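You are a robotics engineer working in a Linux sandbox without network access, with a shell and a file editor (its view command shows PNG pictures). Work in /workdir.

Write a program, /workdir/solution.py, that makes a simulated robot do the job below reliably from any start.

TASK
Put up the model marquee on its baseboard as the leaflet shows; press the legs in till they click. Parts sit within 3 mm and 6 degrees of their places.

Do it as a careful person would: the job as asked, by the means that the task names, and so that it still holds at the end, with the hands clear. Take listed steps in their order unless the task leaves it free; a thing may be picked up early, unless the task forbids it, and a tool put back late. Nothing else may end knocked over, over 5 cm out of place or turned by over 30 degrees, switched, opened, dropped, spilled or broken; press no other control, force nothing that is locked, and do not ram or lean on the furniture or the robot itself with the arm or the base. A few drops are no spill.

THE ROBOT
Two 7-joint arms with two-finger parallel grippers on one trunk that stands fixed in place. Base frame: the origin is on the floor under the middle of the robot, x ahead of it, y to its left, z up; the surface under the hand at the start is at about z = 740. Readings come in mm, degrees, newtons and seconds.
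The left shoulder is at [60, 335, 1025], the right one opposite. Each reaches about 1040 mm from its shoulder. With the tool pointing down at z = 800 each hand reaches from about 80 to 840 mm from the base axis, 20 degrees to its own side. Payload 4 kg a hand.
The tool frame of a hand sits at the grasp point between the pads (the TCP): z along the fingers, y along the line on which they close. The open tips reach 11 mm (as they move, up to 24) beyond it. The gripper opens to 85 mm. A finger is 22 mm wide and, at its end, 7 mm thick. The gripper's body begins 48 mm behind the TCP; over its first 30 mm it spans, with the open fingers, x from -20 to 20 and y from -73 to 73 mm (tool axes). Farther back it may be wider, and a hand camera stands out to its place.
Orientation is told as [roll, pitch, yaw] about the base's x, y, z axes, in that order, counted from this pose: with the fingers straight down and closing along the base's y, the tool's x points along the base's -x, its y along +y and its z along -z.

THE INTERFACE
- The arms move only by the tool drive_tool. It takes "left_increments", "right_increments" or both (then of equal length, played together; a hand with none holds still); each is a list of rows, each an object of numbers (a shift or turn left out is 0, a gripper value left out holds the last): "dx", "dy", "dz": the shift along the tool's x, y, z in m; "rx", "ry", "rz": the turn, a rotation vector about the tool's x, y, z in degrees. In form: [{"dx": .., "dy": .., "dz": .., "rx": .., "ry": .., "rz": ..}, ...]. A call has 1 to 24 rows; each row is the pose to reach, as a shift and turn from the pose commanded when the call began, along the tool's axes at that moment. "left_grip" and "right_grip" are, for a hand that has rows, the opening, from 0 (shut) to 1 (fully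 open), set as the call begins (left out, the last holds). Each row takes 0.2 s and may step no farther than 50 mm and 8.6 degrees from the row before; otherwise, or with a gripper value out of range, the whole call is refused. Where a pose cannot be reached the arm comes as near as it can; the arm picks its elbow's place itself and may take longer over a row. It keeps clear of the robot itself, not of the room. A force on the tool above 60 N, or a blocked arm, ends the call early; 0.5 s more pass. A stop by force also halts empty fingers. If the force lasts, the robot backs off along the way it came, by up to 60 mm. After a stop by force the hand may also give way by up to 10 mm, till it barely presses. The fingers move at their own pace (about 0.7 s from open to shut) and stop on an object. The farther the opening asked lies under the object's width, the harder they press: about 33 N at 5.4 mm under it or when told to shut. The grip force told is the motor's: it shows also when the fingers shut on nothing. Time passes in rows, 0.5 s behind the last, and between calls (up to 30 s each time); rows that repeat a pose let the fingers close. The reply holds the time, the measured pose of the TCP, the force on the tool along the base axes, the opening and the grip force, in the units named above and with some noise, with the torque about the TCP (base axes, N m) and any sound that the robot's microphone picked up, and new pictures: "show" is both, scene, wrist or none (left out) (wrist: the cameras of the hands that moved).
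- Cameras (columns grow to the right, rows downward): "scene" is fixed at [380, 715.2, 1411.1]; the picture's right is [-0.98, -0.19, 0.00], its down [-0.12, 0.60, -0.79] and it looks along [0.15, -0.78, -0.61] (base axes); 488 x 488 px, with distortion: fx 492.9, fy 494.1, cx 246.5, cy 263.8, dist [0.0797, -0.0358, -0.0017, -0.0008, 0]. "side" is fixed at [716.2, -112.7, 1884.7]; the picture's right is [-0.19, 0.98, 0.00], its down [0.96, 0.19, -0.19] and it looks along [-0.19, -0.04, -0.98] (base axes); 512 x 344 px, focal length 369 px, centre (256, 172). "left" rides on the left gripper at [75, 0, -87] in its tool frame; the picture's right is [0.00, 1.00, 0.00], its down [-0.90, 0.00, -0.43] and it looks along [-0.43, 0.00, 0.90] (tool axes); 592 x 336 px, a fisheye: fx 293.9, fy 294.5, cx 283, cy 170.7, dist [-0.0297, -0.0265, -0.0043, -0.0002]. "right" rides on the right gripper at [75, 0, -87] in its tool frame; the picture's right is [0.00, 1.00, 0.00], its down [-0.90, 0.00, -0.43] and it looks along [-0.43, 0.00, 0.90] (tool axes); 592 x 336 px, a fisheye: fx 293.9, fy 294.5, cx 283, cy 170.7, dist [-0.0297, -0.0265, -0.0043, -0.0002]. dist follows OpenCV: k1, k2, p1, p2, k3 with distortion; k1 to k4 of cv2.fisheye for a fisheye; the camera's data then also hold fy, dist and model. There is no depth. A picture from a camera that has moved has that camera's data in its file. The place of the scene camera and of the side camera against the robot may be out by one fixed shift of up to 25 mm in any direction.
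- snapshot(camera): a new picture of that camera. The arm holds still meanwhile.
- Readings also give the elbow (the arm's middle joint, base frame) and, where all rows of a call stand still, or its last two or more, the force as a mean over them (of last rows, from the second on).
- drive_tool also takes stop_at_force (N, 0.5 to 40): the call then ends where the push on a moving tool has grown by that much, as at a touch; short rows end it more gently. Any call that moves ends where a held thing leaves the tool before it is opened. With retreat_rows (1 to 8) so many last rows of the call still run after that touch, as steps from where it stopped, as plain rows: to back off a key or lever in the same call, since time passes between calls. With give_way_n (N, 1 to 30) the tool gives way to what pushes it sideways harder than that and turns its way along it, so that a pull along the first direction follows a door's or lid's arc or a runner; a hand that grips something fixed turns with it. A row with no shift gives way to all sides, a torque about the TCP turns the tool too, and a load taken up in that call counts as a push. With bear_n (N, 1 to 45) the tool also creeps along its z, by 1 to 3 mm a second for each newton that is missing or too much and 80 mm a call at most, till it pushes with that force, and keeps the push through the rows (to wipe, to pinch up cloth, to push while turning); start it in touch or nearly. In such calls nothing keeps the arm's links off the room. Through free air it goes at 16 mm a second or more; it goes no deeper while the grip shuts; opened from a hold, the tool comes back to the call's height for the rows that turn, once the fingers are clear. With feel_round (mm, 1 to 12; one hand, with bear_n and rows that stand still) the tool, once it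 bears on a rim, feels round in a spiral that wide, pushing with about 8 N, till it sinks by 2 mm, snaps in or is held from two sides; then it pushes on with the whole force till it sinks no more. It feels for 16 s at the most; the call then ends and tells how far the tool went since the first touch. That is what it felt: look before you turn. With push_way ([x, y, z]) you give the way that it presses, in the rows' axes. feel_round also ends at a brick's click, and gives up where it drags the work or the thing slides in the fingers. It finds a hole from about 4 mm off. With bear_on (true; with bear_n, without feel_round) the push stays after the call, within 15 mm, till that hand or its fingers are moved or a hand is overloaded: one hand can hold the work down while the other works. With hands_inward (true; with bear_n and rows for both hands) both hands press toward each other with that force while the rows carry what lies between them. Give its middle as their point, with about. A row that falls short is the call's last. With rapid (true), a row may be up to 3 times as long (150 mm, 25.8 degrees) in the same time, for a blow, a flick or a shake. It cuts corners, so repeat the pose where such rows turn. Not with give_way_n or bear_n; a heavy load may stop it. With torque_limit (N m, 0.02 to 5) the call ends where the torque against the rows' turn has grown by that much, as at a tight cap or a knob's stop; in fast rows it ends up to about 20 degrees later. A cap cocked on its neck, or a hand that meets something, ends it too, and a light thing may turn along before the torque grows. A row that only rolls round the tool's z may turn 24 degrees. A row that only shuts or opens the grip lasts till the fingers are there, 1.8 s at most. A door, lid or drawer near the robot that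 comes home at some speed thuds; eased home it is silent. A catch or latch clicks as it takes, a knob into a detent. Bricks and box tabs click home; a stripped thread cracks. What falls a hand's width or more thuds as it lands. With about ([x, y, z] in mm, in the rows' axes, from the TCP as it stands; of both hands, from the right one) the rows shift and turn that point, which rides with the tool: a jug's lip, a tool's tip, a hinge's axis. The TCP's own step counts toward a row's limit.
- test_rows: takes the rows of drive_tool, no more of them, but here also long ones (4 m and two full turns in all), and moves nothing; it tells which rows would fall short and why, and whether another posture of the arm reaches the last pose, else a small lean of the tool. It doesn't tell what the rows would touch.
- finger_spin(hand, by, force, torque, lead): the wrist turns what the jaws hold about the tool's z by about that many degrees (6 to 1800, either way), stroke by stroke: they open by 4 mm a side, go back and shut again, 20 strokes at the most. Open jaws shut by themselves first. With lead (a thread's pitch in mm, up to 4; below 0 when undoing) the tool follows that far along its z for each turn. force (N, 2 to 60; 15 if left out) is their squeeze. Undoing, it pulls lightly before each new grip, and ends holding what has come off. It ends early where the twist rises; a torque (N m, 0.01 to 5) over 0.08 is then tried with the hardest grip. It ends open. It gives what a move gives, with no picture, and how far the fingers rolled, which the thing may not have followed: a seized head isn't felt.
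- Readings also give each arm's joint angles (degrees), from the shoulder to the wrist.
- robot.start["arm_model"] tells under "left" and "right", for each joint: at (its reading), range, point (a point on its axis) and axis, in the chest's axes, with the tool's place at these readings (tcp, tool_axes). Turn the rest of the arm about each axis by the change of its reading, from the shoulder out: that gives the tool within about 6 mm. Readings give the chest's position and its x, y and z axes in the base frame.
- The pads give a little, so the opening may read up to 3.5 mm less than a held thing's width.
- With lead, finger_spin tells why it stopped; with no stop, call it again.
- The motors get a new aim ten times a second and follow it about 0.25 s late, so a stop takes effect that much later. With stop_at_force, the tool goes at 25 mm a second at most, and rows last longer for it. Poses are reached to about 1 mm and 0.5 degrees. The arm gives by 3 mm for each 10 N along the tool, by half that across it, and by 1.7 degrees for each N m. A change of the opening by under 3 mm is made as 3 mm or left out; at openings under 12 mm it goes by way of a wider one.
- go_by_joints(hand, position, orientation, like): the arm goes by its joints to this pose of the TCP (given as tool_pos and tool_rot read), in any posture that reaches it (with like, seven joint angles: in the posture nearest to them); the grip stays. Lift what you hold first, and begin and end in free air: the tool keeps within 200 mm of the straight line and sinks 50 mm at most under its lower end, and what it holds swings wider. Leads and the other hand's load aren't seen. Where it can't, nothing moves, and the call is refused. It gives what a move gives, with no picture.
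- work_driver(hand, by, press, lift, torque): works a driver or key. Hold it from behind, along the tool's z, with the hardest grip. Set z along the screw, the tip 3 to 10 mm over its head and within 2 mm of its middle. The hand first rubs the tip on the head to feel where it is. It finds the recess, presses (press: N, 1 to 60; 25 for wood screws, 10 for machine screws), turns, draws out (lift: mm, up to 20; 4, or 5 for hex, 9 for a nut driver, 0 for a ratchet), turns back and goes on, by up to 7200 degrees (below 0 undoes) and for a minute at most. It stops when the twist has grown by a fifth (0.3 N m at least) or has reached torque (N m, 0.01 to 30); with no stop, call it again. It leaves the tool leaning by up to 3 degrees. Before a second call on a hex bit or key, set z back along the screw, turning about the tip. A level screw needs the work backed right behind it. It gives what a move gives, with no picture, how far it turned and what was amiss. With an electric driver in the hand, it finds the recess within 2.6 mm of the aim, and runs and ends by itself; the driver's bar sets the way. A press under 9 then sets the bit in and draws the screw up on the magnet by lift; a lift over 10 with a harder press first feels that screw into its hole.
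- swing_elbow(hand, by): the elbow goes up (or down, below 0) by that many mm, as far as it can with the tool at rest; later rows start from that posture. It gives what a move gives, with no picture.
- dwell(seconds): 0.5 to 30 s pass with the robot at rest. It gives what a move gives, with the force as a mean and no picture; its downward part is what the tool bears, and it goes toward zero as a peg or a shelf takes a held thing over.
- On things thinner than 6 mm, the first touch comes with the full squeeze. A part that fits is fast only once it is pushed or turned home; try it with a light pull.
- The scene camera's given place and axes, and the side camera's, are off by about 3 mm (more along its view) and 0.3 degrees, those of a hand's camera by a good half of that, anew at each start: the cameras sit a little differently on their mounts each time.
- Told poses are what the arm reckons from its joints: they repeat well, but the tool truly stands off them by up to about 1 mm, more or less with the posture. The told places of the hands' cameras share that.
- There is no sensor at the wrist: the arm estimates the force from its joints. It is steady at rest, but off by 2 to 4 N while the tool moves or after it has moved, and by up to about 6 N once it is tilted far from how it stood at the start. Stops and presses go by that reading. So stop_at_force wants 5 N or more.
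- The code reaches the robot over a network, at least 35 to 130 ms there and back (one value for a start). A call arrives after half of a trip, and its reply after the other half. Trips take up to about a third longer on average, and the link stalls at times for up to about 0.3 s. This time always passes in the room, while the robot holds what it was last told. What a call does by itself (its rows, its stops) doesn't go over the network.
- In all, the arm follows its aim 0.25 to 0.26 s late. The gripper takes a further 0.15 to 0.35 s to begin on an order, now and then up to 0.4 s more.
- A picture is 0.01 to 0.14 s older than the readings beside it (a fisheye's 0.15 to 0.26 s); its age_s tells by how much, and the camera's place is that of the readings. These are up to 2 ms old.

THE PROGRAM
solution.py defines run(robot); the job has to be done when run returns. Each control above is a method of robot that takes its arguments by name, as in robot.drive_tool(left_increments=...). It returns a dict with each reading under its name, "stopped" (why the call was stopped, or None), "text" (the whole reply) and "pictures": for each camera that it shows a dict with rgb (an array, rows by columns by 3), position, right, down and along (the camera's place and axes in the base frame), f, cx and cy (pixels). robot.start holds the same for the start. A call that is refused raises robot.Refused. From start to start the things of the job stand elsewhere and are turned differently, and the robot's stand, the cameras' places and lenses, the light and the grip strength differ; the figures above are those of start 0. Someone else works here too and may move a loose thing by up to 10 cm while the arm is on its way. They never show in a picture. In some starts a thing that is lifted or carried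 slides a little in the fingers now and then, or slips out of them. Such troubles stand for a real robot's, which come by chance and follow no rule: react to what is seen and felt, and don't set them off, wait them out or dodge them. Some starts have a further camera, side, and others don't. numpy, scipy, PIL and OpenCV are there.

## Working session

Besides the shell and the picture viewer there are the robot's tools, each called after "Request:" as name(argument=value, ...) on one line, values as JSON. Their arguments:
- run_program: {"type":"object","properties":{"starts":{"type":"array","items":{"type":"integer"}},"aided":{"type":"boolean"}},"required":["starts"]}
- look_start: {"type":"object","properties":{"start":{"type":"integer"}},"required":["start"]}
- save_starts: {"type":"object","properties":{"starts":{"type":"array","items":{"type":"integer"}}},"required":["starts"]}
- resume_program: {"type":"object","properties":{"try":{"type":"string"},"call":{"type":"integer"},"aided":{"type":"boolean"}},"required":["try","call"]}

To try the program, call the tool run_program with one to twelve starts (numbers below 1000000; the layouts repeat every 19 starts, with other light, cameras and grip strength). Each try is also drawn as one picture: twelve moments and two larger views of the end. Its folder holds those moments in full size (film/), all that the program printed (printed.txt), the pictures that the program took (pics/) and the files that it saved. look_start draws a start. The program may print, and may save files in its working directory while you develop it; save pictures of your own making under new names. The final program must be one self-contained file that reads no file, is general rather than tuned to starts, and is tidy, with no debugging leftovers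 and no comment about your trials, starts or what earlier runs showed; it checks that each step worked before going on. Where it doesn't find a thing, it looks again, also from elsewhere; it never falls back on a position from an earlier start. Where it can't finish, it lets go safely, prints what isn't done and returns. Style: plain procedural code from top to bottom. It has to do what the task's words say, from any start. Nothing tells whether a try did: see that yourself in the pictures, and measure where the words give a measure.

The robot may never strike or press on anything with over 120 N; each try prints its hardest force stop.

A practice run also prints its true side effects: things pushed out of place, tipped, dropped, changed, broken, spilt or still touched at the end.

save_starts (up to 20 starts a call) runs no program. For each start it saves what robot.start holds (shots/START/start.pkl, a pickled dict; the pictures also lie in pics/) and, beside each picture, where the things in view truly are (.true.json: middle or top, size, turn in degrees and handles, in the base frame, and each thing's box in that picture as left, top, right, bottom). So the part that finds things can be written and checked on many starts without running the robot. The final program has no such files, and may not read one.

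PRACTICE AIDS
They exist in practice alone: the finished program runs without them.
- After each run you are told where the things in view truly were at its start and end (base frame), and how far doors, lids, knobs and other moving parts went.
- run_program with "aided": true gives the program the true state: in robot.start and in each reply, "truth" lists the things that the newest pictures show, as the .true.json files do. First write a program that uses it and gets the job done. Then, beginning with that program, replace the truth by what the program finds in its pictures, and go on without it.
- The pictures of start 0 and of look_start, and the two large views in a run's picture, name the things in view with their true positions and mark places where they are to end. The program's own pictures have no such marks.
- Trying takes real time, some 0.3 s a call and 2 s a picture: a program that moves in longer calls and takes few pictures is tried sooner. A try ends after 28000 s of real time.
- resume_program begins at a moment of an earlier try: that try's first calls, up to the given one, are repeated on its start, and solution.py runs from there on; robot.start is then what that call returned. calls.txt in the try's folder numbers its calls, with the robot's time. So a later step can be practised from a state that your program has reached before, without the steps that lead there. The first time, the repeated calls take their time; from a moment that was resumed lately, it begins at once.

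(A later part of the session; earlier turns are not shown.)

```bash
cd /workdir; cat src/d_find.py src/d_hunt.py src/f_survey.py
```

```text
# ---------------------------------------------------------------- finding things

def ring_of(half_x, half_y, z):
    return np.vstack([grid_of((-half_x, half_x), np.linspace(-half_y, half_y, 5)[1:-1], [z]),
                      grid_of(np.linspace(-half_x, half_x, 5)[1:-1], (-half_y, half_y), [z])])


def on_slopes(xs):
    return np.vstack([grid_of(xs, (-30, 30), [52]), grid_of(xs, (-72, 72), [29])])


CELL = 2.5
FARTHEST = 920
MAP_CORNER = np.array([100.0, -900.0])
MAP_SIZE = np.array([440, 720])
COLOURS = {  # hue from and to, saturation from and to, least brightness
    "cloth": (135, 205, 0.2, 1, 0.1), "lawn": (80, 120, 0.3, 1, 0.2), "red": (-25, 16, 0.42, 1, 0.2),
    "tan": (17, 72, 0.24, 1, 0.2), "orange": (17, 35, 0.38, 1, 0.3), "white": (-60, 300, 0, 0.26, 0.62),
}
LOOKS = {  # the colours that show at points on and around each kind of thing
    "board": [("lawn", grid_of(np.linspace(-135, 135, 5), (-91, -40, 40, 91), [18])),
              ("cloth", ring_of(160, 115, 10))],
    "leaflet": [("white", grid_of(np.linspace(-200, 200, 12), [6], [16])),
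                ("cloth", grid_of(np.linspace(-200, 200, 12), [-8], [3])),
                ("cloth", grid_of((-222, 222), (0, 5), [3]))],
    "leg rack": [("tan", grid_of((-68, -25, 25, 68), (-40, 0, 40), [29])), ("cloth", ring_of(88, 60, 18))],
    "truss rack": [("white", np.vstack([grid_of((-x, x), (-55, 0, 55), [z]) for x, z in ((17, 52), (58, 29))])),
                   ("tan", grid_of((-84, 84), (-68, -27, 27, 68), [10])), ("cloth", ring_of(102, 90, 10))],
    "rail rack": [("orange", grid_of((-122, -95, -40, 40, 95, 122), (-33, 0, 33), [25])),
                  ("cloth", ring_of(138, 62, 18))],
    "bay": [("red", on_slopes((-41, -14, 14, 41))), ("white", on_slopes((-27.5, 0, 27.5)))],
    "finial": [("tan", grid_of((-3, 0, 3), (-3, 0, 3), [23])), ("cloth", 18 * round_of(12) + 18 * UP)],
}
CONTENTS = {  # what each rack holds, and where
    "leg rack": ("leg", grid_of((-50, 0, 50), (-25, 25), [6])),
    "truss rack": ("truss", grid_of([0], (-55, 0, 55), [10])),
    "rail rack": ("rail", grid_of([0], (-33, 0, 33), [15])),
}
COUNTS = {"board": 1, "bay": 2, "leaflet": 1, "leg rack": 1, "truss rack": 1, "rail rack": 1, "finial": 3}


def table_z():
    return state["table"].pose[2, 3]


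def things_of(kind):
    return [thing for thing in state["things"] if thing.kind == kind]


def with_riders(thing):
    return [thing] + [other for other in state["things"] if other.on is thing]


def lose(bodies):
    """Books a thing, with those that ride on it, as one that has to be looked for."""
    state["things"] = [thing for thing in state["things"] if thing not in bodies]
    bodies[0].on = bodies[0].seat = None
    state["lost"].append(bodies)


def cells_of(points):
    cells = np.clip(np.round((points[..., :2] - MAP_CORNER) / CELL).astype(int), 0, MAP_SIZE - 1)
    return cells[..., 0], cells[..., 1]


def map_points(z):
    xs, ys = MAP_CORNER[:, None, None] + CELL * np.indices(MAP_SIZE)
    return np.stack([xs, ys, np.full(MAP_SIZE, z)], axis=-1)


def colour_mask(view, colour):
    hsv = cv2.cvtColor(view["rgb"], cv2.COLOR_RGB2HSV)
    hsv[..., 0] = (hsv[..., 0] + 60) % 360 - 60
    low_hue, high_hue, low, high, dark = COLOURS[colour]
    return np.float32(cv2.inRange(hsv, (low_hue, low, dark), (high_hue, high, 9)) > 0)


def cover_of(view, bodies):
    """Where in a view some bodies are."""
    cover = np.zeros(view["rgb"].shape[:2], np.float32)
    camera = camera_of(view)
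    for body in bodies:
        for corners in body.shape["corners"]:
            corners = carry_points(body.pose, corners)
            if len(corners) <= 8:
                corners = np.linspace(corners[:, None], corners, 5).reshape(-1, 3)
            corners = corners[unit(corners - camera[:3, 3]) @ camera[:3, 2] > 0.2]
            if len(corners):
                cv2.fillConvexPoly(cover, cv2.convexHull(project(view, corners).round().astype(np.int32)), 1)
    return cv2.dilate(cover, np.ones((5, 5)))


def colour_map(views, covers, colour, z):
    """How much of a colour the views show at each cell of the map, at a height. What they hide is cloth."""
    points = map_points(z)
    weight = np.full(MAP_SIZE, 1e-4, np.float32)
    total = weight * (colour == "cloth")
    for view, cover in zip(views, covers):
        pixels = project(view, points)
        free = in_picture(view, pixels) * (1 - sample(cover, pixels))
        seen = free * unit(camera_of(view)[:3, 3] - points)[..., 2] ** 6
        total += seen * sample(colour_mask(view, colour), pixels)
        weight += seen
    return total / weight


def likely_poses(kind, views, count):
    """The poses on the table at which the views' colours are most like a kind of thing."""
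    covers = [cover_of(view, view["screens"] + state["things"]) for view in views]
    maps = {(colour, z): np.pad(colour_map(views, covers, colour, table_z() + z), 100)
            for colour, points in LOOKS[kind] for z in set(points[:, 2])}
    best, best_yaw = np.zeros(MAP_SIZE), np.zeros(MAP_SIZE)
    for yaw in range(-180, 0, 180 if kind == "finial" else 4):
        score = 1
        for colour, points in LOOKS[kind]:
            cells = 100 + np.round(carry_points(turn("z", yaw), points)[:, :2] / CELL).astype(int)
            score = score * sum(maps[colour, z][i:i + MAP_SIZE[0], j:j + MAP_SIZE[1]]
                                for (i, j), z in zip(cells, points[:, 2])) / len(points)
        best_yaw[score > best] = yaw
        best = np.maximum(best, score)
    best **= 1 / len(LOOKS[kind])
    places, found = map_points(table_z()), []
    best[places[..., 0] > FARTHEST] = 0
    while len(found) < count and best.max() > 0.7:
        cell = np.unravel_index(best.argmax(), best.shape)
        found.append((best[cell], upright(*places[cell], best_yaw[cell])))
        best[np.linalg.norm(places - places[cell], axis=2) < (14 if kind == "finial" else 80)] = 0
    return found


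def shown(view, bodies):
    """How much a view shows of some bodies."""
    points = seen_edges(view, bodies)[0]
    return (1 / np.linalg.norm(points - camera_of(view)[:3, 3], axis=1)).sum()


def best_views(views, bodies):
    return sorted(views, key=lambda view: shown(view, bodies))[-2:]


def place_on_table(bodies, views):
    """Slides bodies a few mm along the table to where the views show them. Gives the share of edges borne out."""
    line_up(bodies, views, steps_within(6, 6, 0, 0, 0, 3))
    return fit(bodies, views, (4, 4, 0.7, 0.12, 0.12, 2), (3, 3, 2, 1.5, 1.5))


def find(kind, views):
    """Adds to the known things those of a kind that are missing and that the views show."""
    missing, found = COUNTS[kind] - len(things_of(kind)), []
    for likeness, pose in likely_poses(kind, views, missing + 3) if missing else []:
        bodies = [Thing(kind, SHAPES[kind], pose)]
        if kind in CONTENTS:
            part, places = CONTENTS[kind]
            bodies += [Thing(part, SHAPES[part], pose @ shift(*place), bodies[0]) for place in places]
        found.append((likeness ** 3 * place_on_table(bodies, best_views(views, bodies)), bodies))
    for merit, bodies in sorted(found, key=lambda pair: -pair[0])[:missing]:
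        if merit > 0.12:
            state["things"] += bodies


def find_table(views):
    """Takes the table's outline from the largest stretch of cloth."""
    points = map_points(table_z())
    cloth = sum(in_picture(view, project(view, points)) * sample(colour_mask(view, "cloth"), project(view, points))
                for view in views)
    cloth = cv2.morphologyEx(np.uint8(cloth > 0.5), cv2.MORPH_OPEN, np.ones((13, 13)))
    border = max(cv2.findContours(cloth, cv2.RETR_EXTERNAL, cv2.CHAIN_APPROX_SIMPLE)[0], key=cv2.contourArea)
    state["table"].shape = table_shape(MAP_CORNER + CELL * cv2.boxPoints(cv2.minAreaRect(border))[:, ::-1])


# ---------------------------------------------------------------- finding what has fallen or been moved

PAINTS = {"table": 0, "board": 1, "trim": 2, "leg": 3, "truss": 3, "rail": 4, "finial": 5, "bay": 6,
          "leg rack": 7, "truss rack": 7, "rail rack": 7, "leaflet": 8, "hand": 9, "room": 9}
PALETTE = (40, 40, 16)
UNSEEN, ABSENT, FOUND = 0.35, 0.28, 0.1
RESTS = {  # how a part can rest on a level surface, other than standing
    "leg": shift(54, 0, 5) @ turn("y", -90), "finial": shift(15, 0, 6.7) @ turn("y", -88),
    "truss": upright(42, 0, 7.4, -90) @ turn("x", 91), "rail": shift(0, 5, 6.5) @ turn("x", 90),
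    "bay": shift(40, 0, 48.2) @ turn("y", -90),
}
LEVEL, FREE = np.array([1, 1, 0, 0, 0, 1]), np.ones(6)


def colours_at(view, points):
    """The cells of the palette that a view shows in the way of some points."""
    columns, rows = project(view, points).round().astype(int).T
    red, green, blue = np.log(view["rgb"][rows, columns] + 0.05).T
    cells = np.array([20 + 14 * (red - green), 25 + 14 * (blue - green), 14 + 1.7 * (red + green + blue)])
    return np.ravel_multi_index(cells.astype(int), PALETTE, mode="clip")


def paints_at(view, points, bodies):
    """The paint of the first body in the way of each of some points, and its distance from the camera."""
    eye = camera_of(view)[:3, 3]
    lengths, met = first_hits(eye, unit(points - eye), bodies)
    paints = np.array([PAINTS[body.kind] for body in bodies] + [PAINTS["room"]])[met]
    for board in things_of("board"):
        spots = carry_points(inverse(board.pose), eye + lengths[:, None] * unit(points - eye))
        off_lawn = np.any(np.abs(spots - LAWN_Z * UP) > (141, 96, 1), axis=1)
        paints[off_lawn & (paints == PAINTS["board"])] = PAINTS["trim"]
    return paints, lengths


def learn_palettes(views):
    """Notes the colours in which each paint shows in this light."""
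    bodies = state["things"] + [state["table"]]
    points = np.vstack([carry_points(body.pose, body.shape["core"]) for body in bodies])
    counts = np.zeros((PAINTS["room"] + 1, np.prod(PALETTE)))
    for view in views:
        seen = points[in_picture(view, project(view, points))]
        np.add.at(counts, (paints_at(view, seen, bodies + view["screens"])[0], colours_at(view, seen)), 1)
    shares = (counts / (counts.sum(axis=1, keepdims=True) + 1)).reshape(-1, *PALETTE)
    state["palettes"] = gaussian_filter(shares, (0, 0.8, 0.8, 1.2)).reshape(counts.shape)


def support(views, points, bodies):
    """From 0 to 1, how far the colours seen at some points speak for some bodies and not for what is behind."""
    own = state["palettes"][[PAINTS[body.kind] for body in bodies]].max(axis=0)
    votes = np.full((len(views), len(points)), UNSEEN, np.float32)
    for view, vote in zip(views, votes):
        others = [body for body in view["screens"] + state["things"] + [state["table"]] if body not in bodies]
        pixels = project(view, points)
        seen = np.flatnonzero(in_picture(view, pixels))
        _, first, back = np.unique(pixels[seen].round() @ (1, 10000), return_index=True, return_inverse=True)
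        colours, (paints, lengths) = colours_at(view, points[seen[first]]), paints_at(view, points[seen[first]], others)
        behind = np.where(paints == PAINTS["room"], own[colours], state["palettes"][paints, colours])
        odds = (own[colours] + 1e-5) / (own[colours] + behind + 3e-5)
        in_front = np.linalg.norm(points[seen] - camera_of(view)[:3, 3], axis=1) < lengths[back] + 1
        vote[seen] = np.where(in_front, odds[back], UNSEEN)
    return votes.mean(axis=0)


def core_points(bodies):
    return np.vstack([carry_points(body.pose, body.shape["core"][:120 if body is bodies[0] else 20])
                      for body in bodies])


def presence(bodies, views):
    return support(views, core_points(bodies), bodies).mean()


def is_gone(thing, views):
    """Whether the views show the background where a thing should be. That cannot be told of a standing leg."""
    return (thing.kind != "leg" or tilt_of(thing.pose) > 60) and presence([thing], views) < ABSENT


def climb(bodies, axes, volume, freedom):
    """Moves bodies to where they fill the most of a volume's support, by trial from many starts."""
    about = shift(*middle_of(bodies[0]))
    points, corner, cell = core_points(bodies) - about[:3, 3], [axis[0] for axis in axes], axes[0][1] - axes[0][0]
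    odds = volume.astype(float) ** 14
    if not freedom[2]:
        odds = odds * (np.abs(axes[2] - about[2, 3]) < cell) + 1e-30
    places = np.unravel_index(CHANCE.choice(odds.size, 1600, p=odds.ravel() / odds.sum()), odds.shape)
    steps = np.c_[corner + cell * np.transpose(places) - about[:3, 3], CHANCE.uniform(-180, 180, (1600, 3))]
    scores = np.zeros(len(steps))
    for size in np.geomspace(25, 0.7, 150):
        tries = (steps + size * CHANCE.normal(size=steps.shape) * CHANCE.random((len(steps), 1))) * freedom
        turns = Rotation.from_rotvec(tries[:, 3:], degrees=True).as_matrix()
        moved = points @ turns.transpose(0, 2, 1) + tries[:, None, :3] + about[:3, 3]
        filled = map_coordinates(volume, ((moved - corner) / cell).T, order=1).mean(axis=0)
        steps, scores = np.where((filled >= scores)[:, None], tries, steps), np.maximum(filled, scores)
        best = np.argsort(-scores)[:max(60, int(0.97 * len(steps)))]
        steps, scores = steps[best], scores[best]
    move(bodies, about @ step_pose(steps[0]) @ inverse(about))


def turned_over(part, angle=180):
    """The part's pose once it is turned about the x axis through its centre."""
    centre = part.shape["core"].mean(axis=0)[2] if part.kind == "leg" else part.shape["middle"][2]
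    return part.pose @ shift(0, 0, centre) @ turn("x", angle) @ shift(0, 0, -centre)


def plainest_pose(part, views):
    """Of the poses that look alike, the one with a leg's brass pin at the right end, a rail's top up and y level."""
    pose = part.pose
    if part.kind == "leg" and tilt_of(pose) > 20:
        brass, pin_line = [Thing("finial", {}, pose)], grid_of([0], [0], range(99, 106))
        pose = max(pose, turned_over(part), key=lambda way: support(views, carry_points(way, pin_line), brass).sum())
    if part.kind == "rail" and tilt_of(pose) > 90:
        pose = turned_over(part)
    return pose @ turn("z", np.degrees(np.arctan2(pose[2, 1], pose[2, 0]))) if part.kind in ROUND else pose


def free_holes():
    """The poses of a leg in those holes of its rack and of the board that hold none."""
    holes = [rack.pose @ shift(*place) for rack in things_of("leg rack") for place in CONTENTS["leg rack"][1]]
    holes += [board.pose @ shift(*place) for board in things_of("board") for place in grid_of(FRAME_XS, EAVE_YS, [18])]
    return [pose for pose in holes if all(gap_between(pose, leg.pose)[0] > 8 for leg in things_of("leg"))]


def guesses_for(bodies, views, centre):
    """Poses around a point at which the views' colours fit some bodies, each with the ways it is free in."""
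    first = bodies[0]
    axes = [np.arange(-200, 200, 3.5) + centre[0], np.arange(-200, 200, 3.5) + centre[1],
            np.arange(table_z() - 1, centre[2] + 130, 3.5)]
    volume = support(views, grid_of(*axes), bodies).reshape([len(axis) for axis in axes])
    guesses, starts = [(first.pose, LEVEL)], [(first.pose, LEVEL)]
    if first.kind in RESTS:
        starts = [(raised(rest, table_z() + level), LEVEL) for rest in (np.eye(4), RESTS[first.kind])
                  for level in (0, LAWN_Z)] + [(np.eye(4), FREE)] * 3
    for pose, freedom in starts:
        move(bodies, pose @ inverse(first.pose))
        climb(bodies, axes, volume, freedom)
        guesses.append((first.pose, freedom))
        if first.kind in ROUND and tilt_of(first.pose) > 1:
            guesses.append((turned_over(first), freedom))
        if first.kind == "rail" and freedom is FREE:
            guesses += [(turned_over(first, roll), FREE) for roll in range(30, 180, 30)]
    return guesses


def hunt(bodies, views, centre):
    """The merit and the pose of the best find of a lost thing in some views around a point.
    A standing leg mirrors its surroundings, so it is told by its edges alone."""
    first, before, finds = bodies[0], bodies[0].pose, [(0, bodies[0].pose)]
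    for pose, freedom in guesses_for(bodies, views, centre):
        move(bodies, pose @ inverse(first.pose))
        if presence(bodies, views) > 0.45:
            share = fit(bodies, views, 0.5 + 4 * freedom, (5, 4, 3, 2, 2, 1.5))
            finds.append(((presence(bodies, views) - 0.45) * (share * (0.8 if freedom is FREE else 1)) ** 0.5, first.pose))
    for first.pose in free_holes() + [before] if first.kind == "leg" else []:
        if np.linalg.norm((middle_of(first) - centre)[:2]) < 200:
            finds.append((fit([first], views, (0.7, 0.7, 0.5, 1, 1, 1)) - 0.17, first.pose))
    state["hunted"] = finds
    merit, pose = max(finds, key=lambda find: find[0])
    move(bodies, pose @ inverse(first.pose))
    pose = plainest_pose(first, views)
    move(bodies, before @ inverse(first.pose))
    return merit, pose


# ---------------------------------------------------------------- looking around

def look_at(hand, target, *stand):
    take_turn(hand)
    travel(hand, viewpoint(hand, target, *stand), None if state["load"][hand] else FULL_OPENING)
    return look(hand)


def look_over_table():
    """Looks down on the table, from more and more places, till all things are found."""
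    views = []
    for stations in (((600, 300, 0), (370, 300, 10)), ((450, 60, 10), (640, 480, 0)), ((620, 80, 0), (400, 520, 0))):
        for hand in HANDS:
            park(OTHER[hand])
            for x, y, lean in stations:
                travel(hand, hand_pose(hand, x, SIDE[hand] * y, TABLE_Z + 320, 0, lean), FULL_OPENING)
                views.append(look(hand))
            calibrate_on_pads(hand, views)
        for kind in COUNTS:
            find(kind, views)
        if all(len(things_of(kind)) == count for kind, count in COUNTS.items()):
            break
    return views


def take_stock():
    """Finds all things, measures how the cameras sit, and learns the colours."""
    for hand in HANDS:
        set_posture(hand, home_of(hand))
    views = look_over_table()
    if not things_of("board"):
        raise Trouble("the baseboard is not to be seen")
    board, = things_of("board")
    close = [look_at(hand, middle_of(board), *stand) for hand in HANDS[::-1]
             for stand in ((10, 220, 0), (10, 120, 20), (100, 170, 0), (190, 120, 0), (190, 220, 10))]
    calibrate_on_board(board, close)
    for hand in HANDS:
        calibrate_on_pads(hand, views + close)
    state["table"].pose = shift(0, 0, board.pose[2, 3])
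    for thing in state["things"]:
        if thing.on is None and thing is not board:
            bodies = with_riders(thing)
            move(bodies, shift(0, 0, table_z() - thing.pose[2, 3]))
            place_on_table(bodies, best_views(views + close, bodies))
    find_table(views)
    learn_palettes(views + close)


def examine(point):
    """Takes pictures of a place from those sides that can be reached, with the nearer hand if that is free."""
    hand, views = min(HANDS, key=lambda hand: (bool(state["load"][hand]), -SIDE[hand] * point[1])), []
    for stand in ((0, 150, 10, 50), (65, 150, 0, 70), (130, 150, 0, 70), (195, 150, 0, 70)):
        with contextlib.suppress(Trouble):
            views.append(look_at(hand, point, *stand))
    if not views:
        raise Trouble("no hand can look at the place")
    return views


def level_distance(first, second):
    return np.linalg.norm((first - second)[:2])


def lies_over(part, base, margin=0.0):
    place = carry_points(inverse(base.pose), middle_of(part))
    return np.all(np.abs(place[:2]) < base.shape["skin"][:, :2].max(axis=0) + margin)


def review(point, views):
    """Brings the known things around a point up to date, and books those that are gone as lost."""
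    near = [thing for thing in state["things"] if level_distance(middle_of(thing), point) < 250]
    for thing in near:
        before = thing.pose
        if thing.on is None and place_on_table(with_riders(thing), views) < 0.3:
            move(with_riders(thing), before @ inverse(thing.pose))
    for thing in near:
        if thing in state["things"] and thing.kind != "leaflet" and is_gone(thing, views):
            dbg("gone", thing.kind, presence([thing], views))
            lose(with_riders(thing))


def regain(bodies, pose):
    """Books lost things as found at a pose. A part rides on the rack or board under it."""
    move(bodies, pose @ inverse(bodies[0].pose))
    for base in state["things"] if bodies[0].kind in RESTS else []:
        if base.kind in ("board", *CONTENTS) and lies_over(bodies[0], base):
            bodies[0].on = base
    state["lost"].remove(bodies)
    state["things"] += bodies


def places_to_search():
    """Where the lost things were last, then places all over the table, the nearest first."""
    ys, tops = state["table"].shape["corners"][0][:, 1], widened(height_map("left"), 30)
    leads = [middle_of(bodies[0]) for bodies in state["lost"]]
    tiles = sorted(grid_of((400, 640), np.linspace(ys.min() + 170, ys.max() - 170, 5), [0]),
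                   key=lambda tile: level_distance(tile, leads[0]))
    return [np.r_[place[:2], min(tops[cells_of(place)], table_z() + 130)] for place in leads + tiles]


def search():
    """Looks for what is lost, place by place. A glimpse of it is followed up from nearby."""
    done, glimpses, best = [], [], {}
    while state["lost"] and len(done) < 20:
        places = [place for place in glimpses + places_to_search()
                  if all(np.linalg.norm(place - other) > 70 for other in done)]
        if not places:
            break
        done.append(places[0])
        views = examine(places[0])
        review(places[0], views)
        for bodies in list(state["lost"]):
            merit, pose = hunt(bodies, views, places[0])
            middle = carry_points(pose, bodies[0].shape["middle"])
            dbg("hunt", bodies[0].kind, round(merit, 2), middle, pose[:3, 2], places[0])
            best[bodies[0]] = max(best.get(bodies[0], (0, pose)), (merit, pose), key=lambda find: find[0])
            if merit > FOUND and np.linalg.norm(middle - places[0]) < 90:
                regain(bodies, pose)
            elif merit > 0.7 * FOUND:
                glimpses.insert(0, middle)
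    for bodies in list(state["lost"]):
        state["dead_ends"] += 1
        merit, pose = best.get(bodies[0], (0, None))
        if merit > 0.4 * FOUND:
            regain(bodies, pose)
    state["lost"].clear()
```

```bash
cd /workdir; cat src/e_motion.py src/g_plan.py
```

```text
# ---------------------------------------------------------------- the arms

def call(control, **arguments):
    """Uses one of the robot's controls, keeps its readings and listens for a click."""
    robot = state["robot"]
    try:
        reply = getattr(robot, control)(**arguments)
    except robot.Refused as refusal:
        raise Trouble(f"the robot refused a move: {refusal}") from refusal
    if "t" in reply:
        state["readings"] = reply
    state["clicked"] |= "snap" in str(reply.get("heard"))
    return reply


def unload(hand):
    """Books the part that a hand held as a thing in the room again."""
    (part, held), state["load"][hand] = state["load"][hand], None
    part.pose = tool_pose(hand) @ held
    state["things"].append(part)
    return part


def reading(hand, name):
    return np.array(state["readings"][f"{hand}_{name}"], float)


def tool_pose(hand):
    return shift(*reading(hand, "tool_pos")) @ turn("xyz", reading(hand, "tool_rot")) @ FINGERS_DOWN


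def opening_of(hand):
    return float(reading(hand, "gripper_width"))


def angle_about(axis, start, end):
    return np.degrees(np.arctan2(np.cross(start, end) @ axis, start @ end))


def shoulder_to_wrist(hand, tool):
    return tool[:3, 3] - WRIST_TO_TCP * tool[:3, 2] - state["shoulder"][hand]


def posture_for(hand, tool):
    """The joint angles for a pose of the tool, with the elbow up and somewhat outward."""
    side, reach = SIDE[hand], shoulder_to_wrist(hand, tool)
    length, way = np.linalg.norm(reach), unit(reach)
    above = unit(UP - way[2] * way)
    out = np.cos(ELBOW_OUT) * above + np.sin(ELBOW_OUT) * side * np.cross(above, way)
    lean = np.clip((UPPER_ARM ** 2 + length ** 2 - FOREARM ** 2) / (2 * UPPER_ARM * length), -0.999, 0.999)
    upper = lean * way + np.sqrt(1 - lean ** 2) * out
    fore, fingers = unit(reach - UPPER_ARM * upper), tool[:3, 2]
    shoulder, elbow, wrist = unit(np.cross([UP, upper, fore], [upper, fore, fingers]))
    return np.array([-side * np.degrees(np.arctan2(upper[1], upper[0])), angle_about(shoulder, UP, upper),
                     angle_about(side * upper, shoulder, elbow), angle_about(elbow, upper, fore),
                     angle_about(side * fore, elbow, wrist), angle_about(wrist, fore, fingers),
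                     angle_about(side * fingers, wrist, -tool[:3, 1])])


def strain(hand, tool):
    """0 for a pose that the arm takes with ease, 1 or more for one that is beyond it."""
    joints = posture_for(hand, tool)
    length = np.linalg.norm(shoulder_to_wrist(hand, tool))
    return max(0, (length - 670) / 57, (joints[3] - 128) / 14, (joints[5] - 100) / 15, (28 - joints[5]) / 18,
               (abs(joints[6]) - 155) / 25, (abs(joints[4]) - 100) / 50)


def worst_strain(hand, poses):
    return max(strain(hand, pose) for pose in poses)


def drive(hand, poses, opening=None, **options):
    """Sends the tool through up to 24 poses in one call. Keeps track of the pose it aims at and of its load."""
    start = state["aim"][hand]
    steps = [step_between(start, pose) / [1000, 1000, 1000, 1, 1, 1] for pose in poses]
    options[f"{hand}_increments"] = [dict(zip(("dx", "dy", "dz", "rx", "ry", "rz"), step.tolist()))
                                     for step in steps]
    if opening is not None:
        options[f"{hand}_grip"] = opening / FULL_OPENING
    reply = call("drive_tool", **options)
    if not reply["stopped"]:
        state["aim"][hand] = poses[-1]
    elif "on the row's line" in reply["stopped"]:
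        whole, done = step_between(start, poses[-1]), step_between(start, tool_pose(hand))
        state["aim"][hand] = start @ step_pose(whole * min(done @ whole / (whole @ whole + 1e-9), 1))
    else:
        state["aim"][hand] = tool_pose(hand)
    if state["load"][hand] and opening_of(hand) < 1.5:
        part = unload(hand)
        lose([part])
        raise Trouble(f"the {part.kind} slipped out of the fingers")
    return reply


def line_between(start, end, stride):
    distance, angle = gap_between(start, end)
    count = int(max(distance / stride, angle / 8)) + 1
    return [start @ step_pose(step_between(start, end) * k / count) for k in range(1, count + 1)]


def in_calls(poses):
    return np.array_split(poses, (len(poses) + 23) // 24)


def follow(hand, waypoints, stride=42, opening=None):
    """Moves the tool through free air and lets it come to rest at the last waypoint."""
    corners, goal = [state["aim"][hand]] + list(waypoints), waypoints[-1]
    poses = [pose for pair in zip(corners, corners[1:]) for pose in line_between(*pair, stride)]
    for part in in_calls(poses + [goal] * 2):
        reply = drive(hand, part, opening)
        distance, angle = gap_between(tool_pose(hand), part[-1])
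        if reply["stopped"] or distance > 10 or angle > 3:
            state["aim"][hand] = tool_pose(hand)
            state["mishaps"].append(goal)
            raise Trouble(f"the {hand} hand did not get where it was sent ({reply['stopped'] or 'it fell short'})")
    if distance > 1.5 or angle > 0.7:
        state["aim"][hand] = goal @ step_pose(0.8 * step_between(goal, tool_pose(hand)))
        drive(hand, [goal] * 3)
    else:
        state["aim"][hand] = shift(*0.25 * (tool_pose(hand) - goal)[:3, 3]) @ goal


def lower(hand, goal, stride=4.9, force=7.0):
    """Moves the tool slowly towards a pose, up to a touch. Gives how far from the pose it ends."""
    for part in in_calls(line_between(state["aim"][hand], goal, stride)):
        if drive(hand, part, stop_at_force=force)["stopped"]:
            break
    return gap_between(tool_pose(hand), goal)[0]


def set_fingers(hand, opening):
    drive(hand, [state["aim"][hand]], opening)


def set_posture(hand, tool):
    """Brings the arm into its usual posture at a pose in free air."""
    turned = Rotation.from_matrix((tool @ FINGERS_DOWN)[:3, :3]).as_euler("xyz", degrees=True)
    like = np.clip(posture_for(hand, tool), -172, 172)
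    call("go_by_joints", hand=hand, position=tool[:3, 3].tolist(), orientation=turned.tolist(),
         like=like.tolist())
    state["aim"][hand] = tool if max(gap_between(tool_pose(hand), tool)) < 2 else tool_pose(hand)


def hand_pose(hand, x, y, z, spin=0.0, lean=0.0):
    """A pose with the fingers down, spun the way that the hand's wrist has room for."""
    return upright(x, y, z, SIDE[hand] * spin) @ turn("y", lean) @ FINGERS_DOWN


def sweep_between(hand, start, end):
    """Poses on the straight way between two, turning the way round that the wrist allows."""
    spins = []
    for pose in (start, end):
        reach = shoulder_to_wrist(hand, pose)
        bearing = np.degrees(np.arctan2(reach[1], reach[0]))
        yaw = np.degrees(np.arctan2(-pose[0, 1], pose[1, 1]))
        joints = reading(hand, "joint angles") if pose is state["aim"][hand] else posture_for(hand, pose)
        spins.append(yaw + 360 * np.round((bearing + SIDE[hand] * (165 - joints[6]) - yaw) / 360))
    first, last = (turn("z", -spin) @ shift(*-pose[:3, 3]) @ pose for spin, pose in zip(spins, (start, end)))
    leaning = step_between(first, last)
    angle = np.hypot(spins[1] - spins[0], np.linalg.norm(leaning))
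    count = int(max(gap_between(start, end)[0] / 38, angle / 7.5)) + 1
    return [upright(*(start[:3, 3] + share * (end - start)[:3, 3]), spins[0] + share * (spins[1] - spins[0]))
            @ first @ step_pose(share * leaning) for share in np.linspace(0, 1, count + 1)]


def hand_bodies(hand, tool, opening=None):
    """The hand and what it holds, with the tool at a pose."""
    bodies = [Thing("hand", gripper_shape(round(opening_of(hand) if opening is None else opening)), tool)]
    if state["load"][hand]:
        part, held = state["load"][hand]
        bodies.append(Thing(part.kind, part.shape, tool @ held))
    return bodies


def look(hand):
    picture, tool = call("snapshot", camera=hand)["pictures"][hand], tool_pose(hand)
    state["mount"].setdefault(hand, inverse(tool) @ told_camera(picture))
    return view_of(picture, hand, tool, hand_bodies(hand, tool))


# ---------------------------------------------------------------- keeping clear

def home_of(hand):
    return hand_pose(hand, 480, SIDE[hand] * 340, TABLE_Z + 340, 45)


def parking_of(hand):
    return hand_pose(hand, 430, SIDE[hand] * 560, TABLE_Z + 310, 135)


def height_map(hand, without=None):
    """The top of all that a hand could meet while the other is parked, for each cell of the map."""
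    tops, places = np.full(MAP_SIZE, table_z(), np.float32), map_points(0.0)
    for body in state["things"] + hand_bodies(OTHER[hand], parking_of(OTHER[hand])):
        for planes, corners in zip(body.shape["hulls"], body.shape["corners"]) if body is not without else []:
            i, j = cells_of(carry_points(body.pose, corners))
            window = np.s_[i.min():i.max() + 1, j.min():j.max() + 1]
            planes = planes @ inverse(body.pose)
            rates, margins = planes[:, 2] + 1e-9, CELL / 2 * np.hypot(planes[:, 0], planes[:, 1])
            meets = (margins - places[window] @ planes[:, :3].T - planes[:, 3]) / rates
            top, bottom = np.where(rates > 0, meets, 1e9).min(axis=2), np.where(rates < 0, meets, 0).max(axis=2)
            tops[window] = np.maximum(tops[window], top * (top > bottom))
    return tops


def widened(tops, margin):
    return cv2.dilate(tops, cv2.getStructuringElement(cv2.MORPH_ELLIPSE, (2 * round(margin / CELL) + 1,) * 2))


def skin_points(bodies):
    return np.vstack([carry_points(body.pose, body.shape["skin"]) for body in bodies])


def headroom(tops, points):
    return (points[:, 2] - tops[cells_of(points)]).min()


def route(hand, start, goal, skin, tops):
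    """Poses that lead straight up, across above all that is or may have been put in the way, and straight down."""
    poses, ceiling = sweep_between(hand, start, goal), np.maximum(widened(tops, CLEARANCE), table_z() + 70) + CLEARANCE
    heights = np.array([pose[2, 3] - min(0, headroom(ceiling, carry_points(pose, skin))) for pose in poses])
    heights = np.max([heights, np.r_[heights[1:], 0], np.r_[0, heights[:-1]]], axis=0)
    heights = np.minimum(np.maximum.accumulate(heights), np.maximum.accumulate(heights[::-1])[::-1])
    return [raised(pose, height - pose[2, 3]) for pose, height in zip(poses, heights)] + [goal]


def travel(hand, goal, opening=None):
    """Takes a hand to a pose above everything else. The fingers open only once they are clear."""
    skin = skin_points(hand_bodies(hand, np.eye(4)) + hand_bodies(hand, np.eye(4), opening))
    start, home, tops = state["aim"][hand], home_of(hand), height_map(hand)
    way = route(hand, start, goal, skin, tops)
    if worst_strain(hand, way) > 1:
        round_about = route(hand, start, home, skin, tops) + route(hand, home, goal, skin, tops)
        way = min(way, round_about, key=lambda poses: worst_strain(hand, poses))
    if opening and opening > opening_of(hand) + 10 and gap_between(way[0], state["aim"][hand])[0] > CLEARANCE:
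        follow(hand, way[:1])
    follow(hand, way, opening=opening)


def backed(tool, distance):
    """A pose as straight above another as the planes of the pads allow."""
    return shift(*distance * unit(UP - tool[2, 1] * tool[:3, 1])) @ tool


def park(hand):
    if gap_between(tool_pose(hand), parking_of(hand))[0] > 20:
        travel(hand, parking_of(hand))


def take_turn(hand):
    """Makes room for one hand's work, and sets its arm right where the elbow has wandered."""
    park(OTHER[hand])
    if np.abs(reading(hand, "joint angles") - posture_for(hand, tool_pose(hand))).max() > 40:
        travel(hand, home_of(hand))
        set_posture(hand, home_of(hand))


def viewpoint(hand, target, spin, distance, slant=0, aside=0):
    """An easy pose in free air from which the hand points at a target, slanting towards its shoulder."""
    away = target - state["shoulder"][hand]
    bearing = np.degrees(np.arctan2(away[1], away[0]))
    skin = skin_points(hand_bodies(hand, np.eye(4), FULL_OPENING))
    ceiling, choices = widened(height_map(hand), CLEARANCE) + CLEARANCE, []
    for tilt, short in itertools.product(range(-30, 51, 10), (0, 80, 160)):
        pose = upright(*target, bearing) @ shift(-short) @ turn("y", -tilt)
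        pose = pose @ hand_pose(hand, 0, 0, distance, spin) @ shift(aside)
        lift = -min(0, headroom(ceiling, carry_points(pose, skin)))
        pose = raised(pose, lift)
        choices.append((150 * strain(hand, pose) ** 2 + abs(tilt - slant) + (lift + short) / 2, pose))
    return min(choices, key=lambda choice: choice[0])[1]


# ---------------------------------------------------------------- choosing a grasp

PINCHES = {  # where a part may be pinched across y: the pose, the width there, what it is good for, its cost
    "leg": [(shift(0, 0, 82), 10, "building", 0), (shift(0, 0, 55), 10, "building", 1.5),
            (shift(0, 0, 20), 10, "moving", 3), (shift(0, 0, 104.3), 6, "pressing", 4)],
    "truss": [(shift(0, 0, 52), 12, "building", 0), (shift(-35, 0, 37.5), 12, "building", 2.5),
              (shift(35, 0, 37.5), 12, "building", 3), (upright(0, 0, 74, 90), 4.5, "moving", 3)],
    "rail": [(shift(x, 0, 5), 13, "building", cost) for x, cost in ((-40, 0), (40, 0.5), (-90, 2), (90, 2.5))]
    + [(shift(x, 0, 5) @ turn("x", roll), 10, "moving", 3) for x in (-100, -70, 15, 70, 100) for roll in (-90, 90)],
    "finial": [(shift(0, 0, 22.7), 15, "building", 0)],
    "bay": [(shift(0, 0, 75), 14, "building", 0)],
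}
BITES = {(0, 10): 0, (0, 13.5): 0.3, (0, 17): 0.6, (0, 20): 1.5, (-8, 21): 2.5, (8, 21): 2.5}  # place on the pad: cost
GAPS = {17: 0, 10: 0.5}  # how much wider than the part the fingers open: cost


def like_turns(kind):
    """The turns about its upright that leave a kind of part as it is."""
    return [turn("z", yaw) for yaw in range(0, 360, 15 if kind in ROUND else 180)]


@functools.lru_cache(maxsize=None)
def grasps_of(kind):
    """All grasps in which the hand touches a part with its pads alone, the best first."""
    grasps = []
    for pinch, bite, gap, lean in itertools.product(PINCHES[kind], BITES, GAPS, range(-90, 91, 10)):
        place, width, use, cost = pinch
        tool = place @ turn("y", lean) @ FINGERS_DOWN @ shift(-bite[0], 0, -bite[1])
        points = carry_points(inverse(tool), SHAPES[kind]["skin"])
        if not any(inside(gripper_shape(round(width + play))["hulls"], points, 0.3).any() for play in (3, gap)):
            grasps.append(Grasp(tool, width, round(width + gap), use, cost + BITES[bite] + GAPS[gap] + (lean / 25) ** 2))
    return sorted(grasps, key=lambda grasp: grasp.cost)


def awkwardness(hand, tool, opening, ceilings):
    """What it costs to come down to a pose: strain of the arm, lack of room, and mishaps there."""
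    if tool[2, 2] > -0.25 or abs(tool[2, 1]) > 0.8:
        return np.inf
    worst = worst_strain(hand, [tool, backed(tool, 60)])
    if worst >= 1:
        return np.inf
    points = carry_points(tool, gripper_shape(opening)["skin"])
    if headroom(ceilings[0], points) < 0.2:
        return np.inf
    tight = sum(headroom(ceiling, points) < 0.2 for ceiling in ceilings[1:])
    mishaps = sum(np.less(gap_between(tool, other), (130, 12)).all() for other in state["mishaps"])
    return (3 * worst ** 2 + 0.3 * tight ** 2 + 8 * tool[2, 1] ** 2 + 2 * mishaps
            + abs(posture_for(hand, tool)[6] - 60) / 1000)


def ceilings_for(hand, part):
    tops = height_map(hand, part)
    return [widened(tops, margin) for margin in (0, 2.5, 5, 12)]


def easiest(hand, kind, poses, grasp, ceilings):
    """Of some poses of a part and their like turns, the two in which a grasp costs least, with that cost."""
    poses = [pose @ like for like in like_turns(kind) for pose in poses]
    costs = [awkwardness(hand, pose @ grasp.pose, grasp.opening, ceilings) for pose in poses]
    return [(costs[k], poses[k]) for k in np.argsort(costs)[:2] if np.isfinite(costs[k])]


def plan_move(parts, targets, grasps):
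    """The best hand, part, grasp, and poses of the part before and after, to reach one of some targets."""
    kind, least, plan = parts[0].kind, np.inf, None
    rooms = {(hand, part): ceilings_for(hand, part) for hand in HANDS for part in parts}
    for grasp, ((hand, part), ceilings) in itertools.product(grasps, rooms.items()):
        basic = grasp.cost + 0.3 * (gap_between(tool_pose(hand), parking_of(hand))[0] < 20)
        starts = easiest(hand, kind, [part.pose], grasp, ceilings) if basic < least else []
        ends = easiest(hand, kind, targets, grasp, ceilings) if starts and basic + starts[0][0] < least else []
        for (first, start), (second, end) in itertools.product(starts, ends):
            if basic + first + second < least:
                skin = np.vstack([gripper_shape(grasp.opening)["skin"],
                                  carry_points(inverse(grasp.pose), part.shape["skin"])])
                worst = worst_strain(hand, route(hand, start @ grasp.pose, end @ grasp.pose, skin, ceilings[0]))
                if worst < 1 and basic + first + second + 2 * worst ** 2 < least:
                    least, plan = basic + first + second + 2 * worst ** 2, (hand, part, grasp, start, end)
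    return plan


def free_spots(part):
    """Some places on the table, within easy reach, that have room for a part and the hand."""
    places = map_points(table_z())
    taken = np.maximum(*(height_map(hand, part) for hand in HANDS)) > table_z() + 1
    on_table = inside(state["table"].shape["hulls"], map_points(-1.0).reshape(-1, 3)).reshape(MAP_SIZE)
    room = CELL * cv2.distanceTransform(np.uint8(on_table & ~taken), cv2.DIST_L2, 5)
    wanted = np.linalg.norm(part.shape["skin"] - part.shape["middle"], axis=1).max() + 45
    costs = np.hypot(places[..., 0] - 520, 0.6 * (np.abs(places[..., 1]) - 200)) + 20 * np.maximum(wanted - room, 0)
    spots = []
    for _ in range(5):
        spots.append(places[np.unravel_index(costs.argmin(), costs.shape)])
        costs[np.linalg.norm(places - spots[-1], axis=2) < 70] = np.inf
    return spots


def resting_poses(part):
    """Lists of poses in which to leave a part for a new grasp, the most helpful list first."""
    spots = free_spots(part)
    standing = [upright(*spot, yaw) for spot in spots for yaw in range(0, 180, 180 if part.kind in ROUND else 30)]
    lying = [upright(*spot, yaw) @ RESTS[part.kind] for spot in spots for yaw in (-30, 0, 30)]
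    if part.kind == "rail":
        tipping = [rack.pose @ upright(0, 0, 34, yaw) @ turn("x", 38)
                   for rack in things_of("leg rack") for yaw in range(0, 360, 15)]
        return [standing, tipping, lying]
    return [lying, standing] if part.kind == "leg" and tilt_of(part.pose) > 20 else [standing, lying]
```

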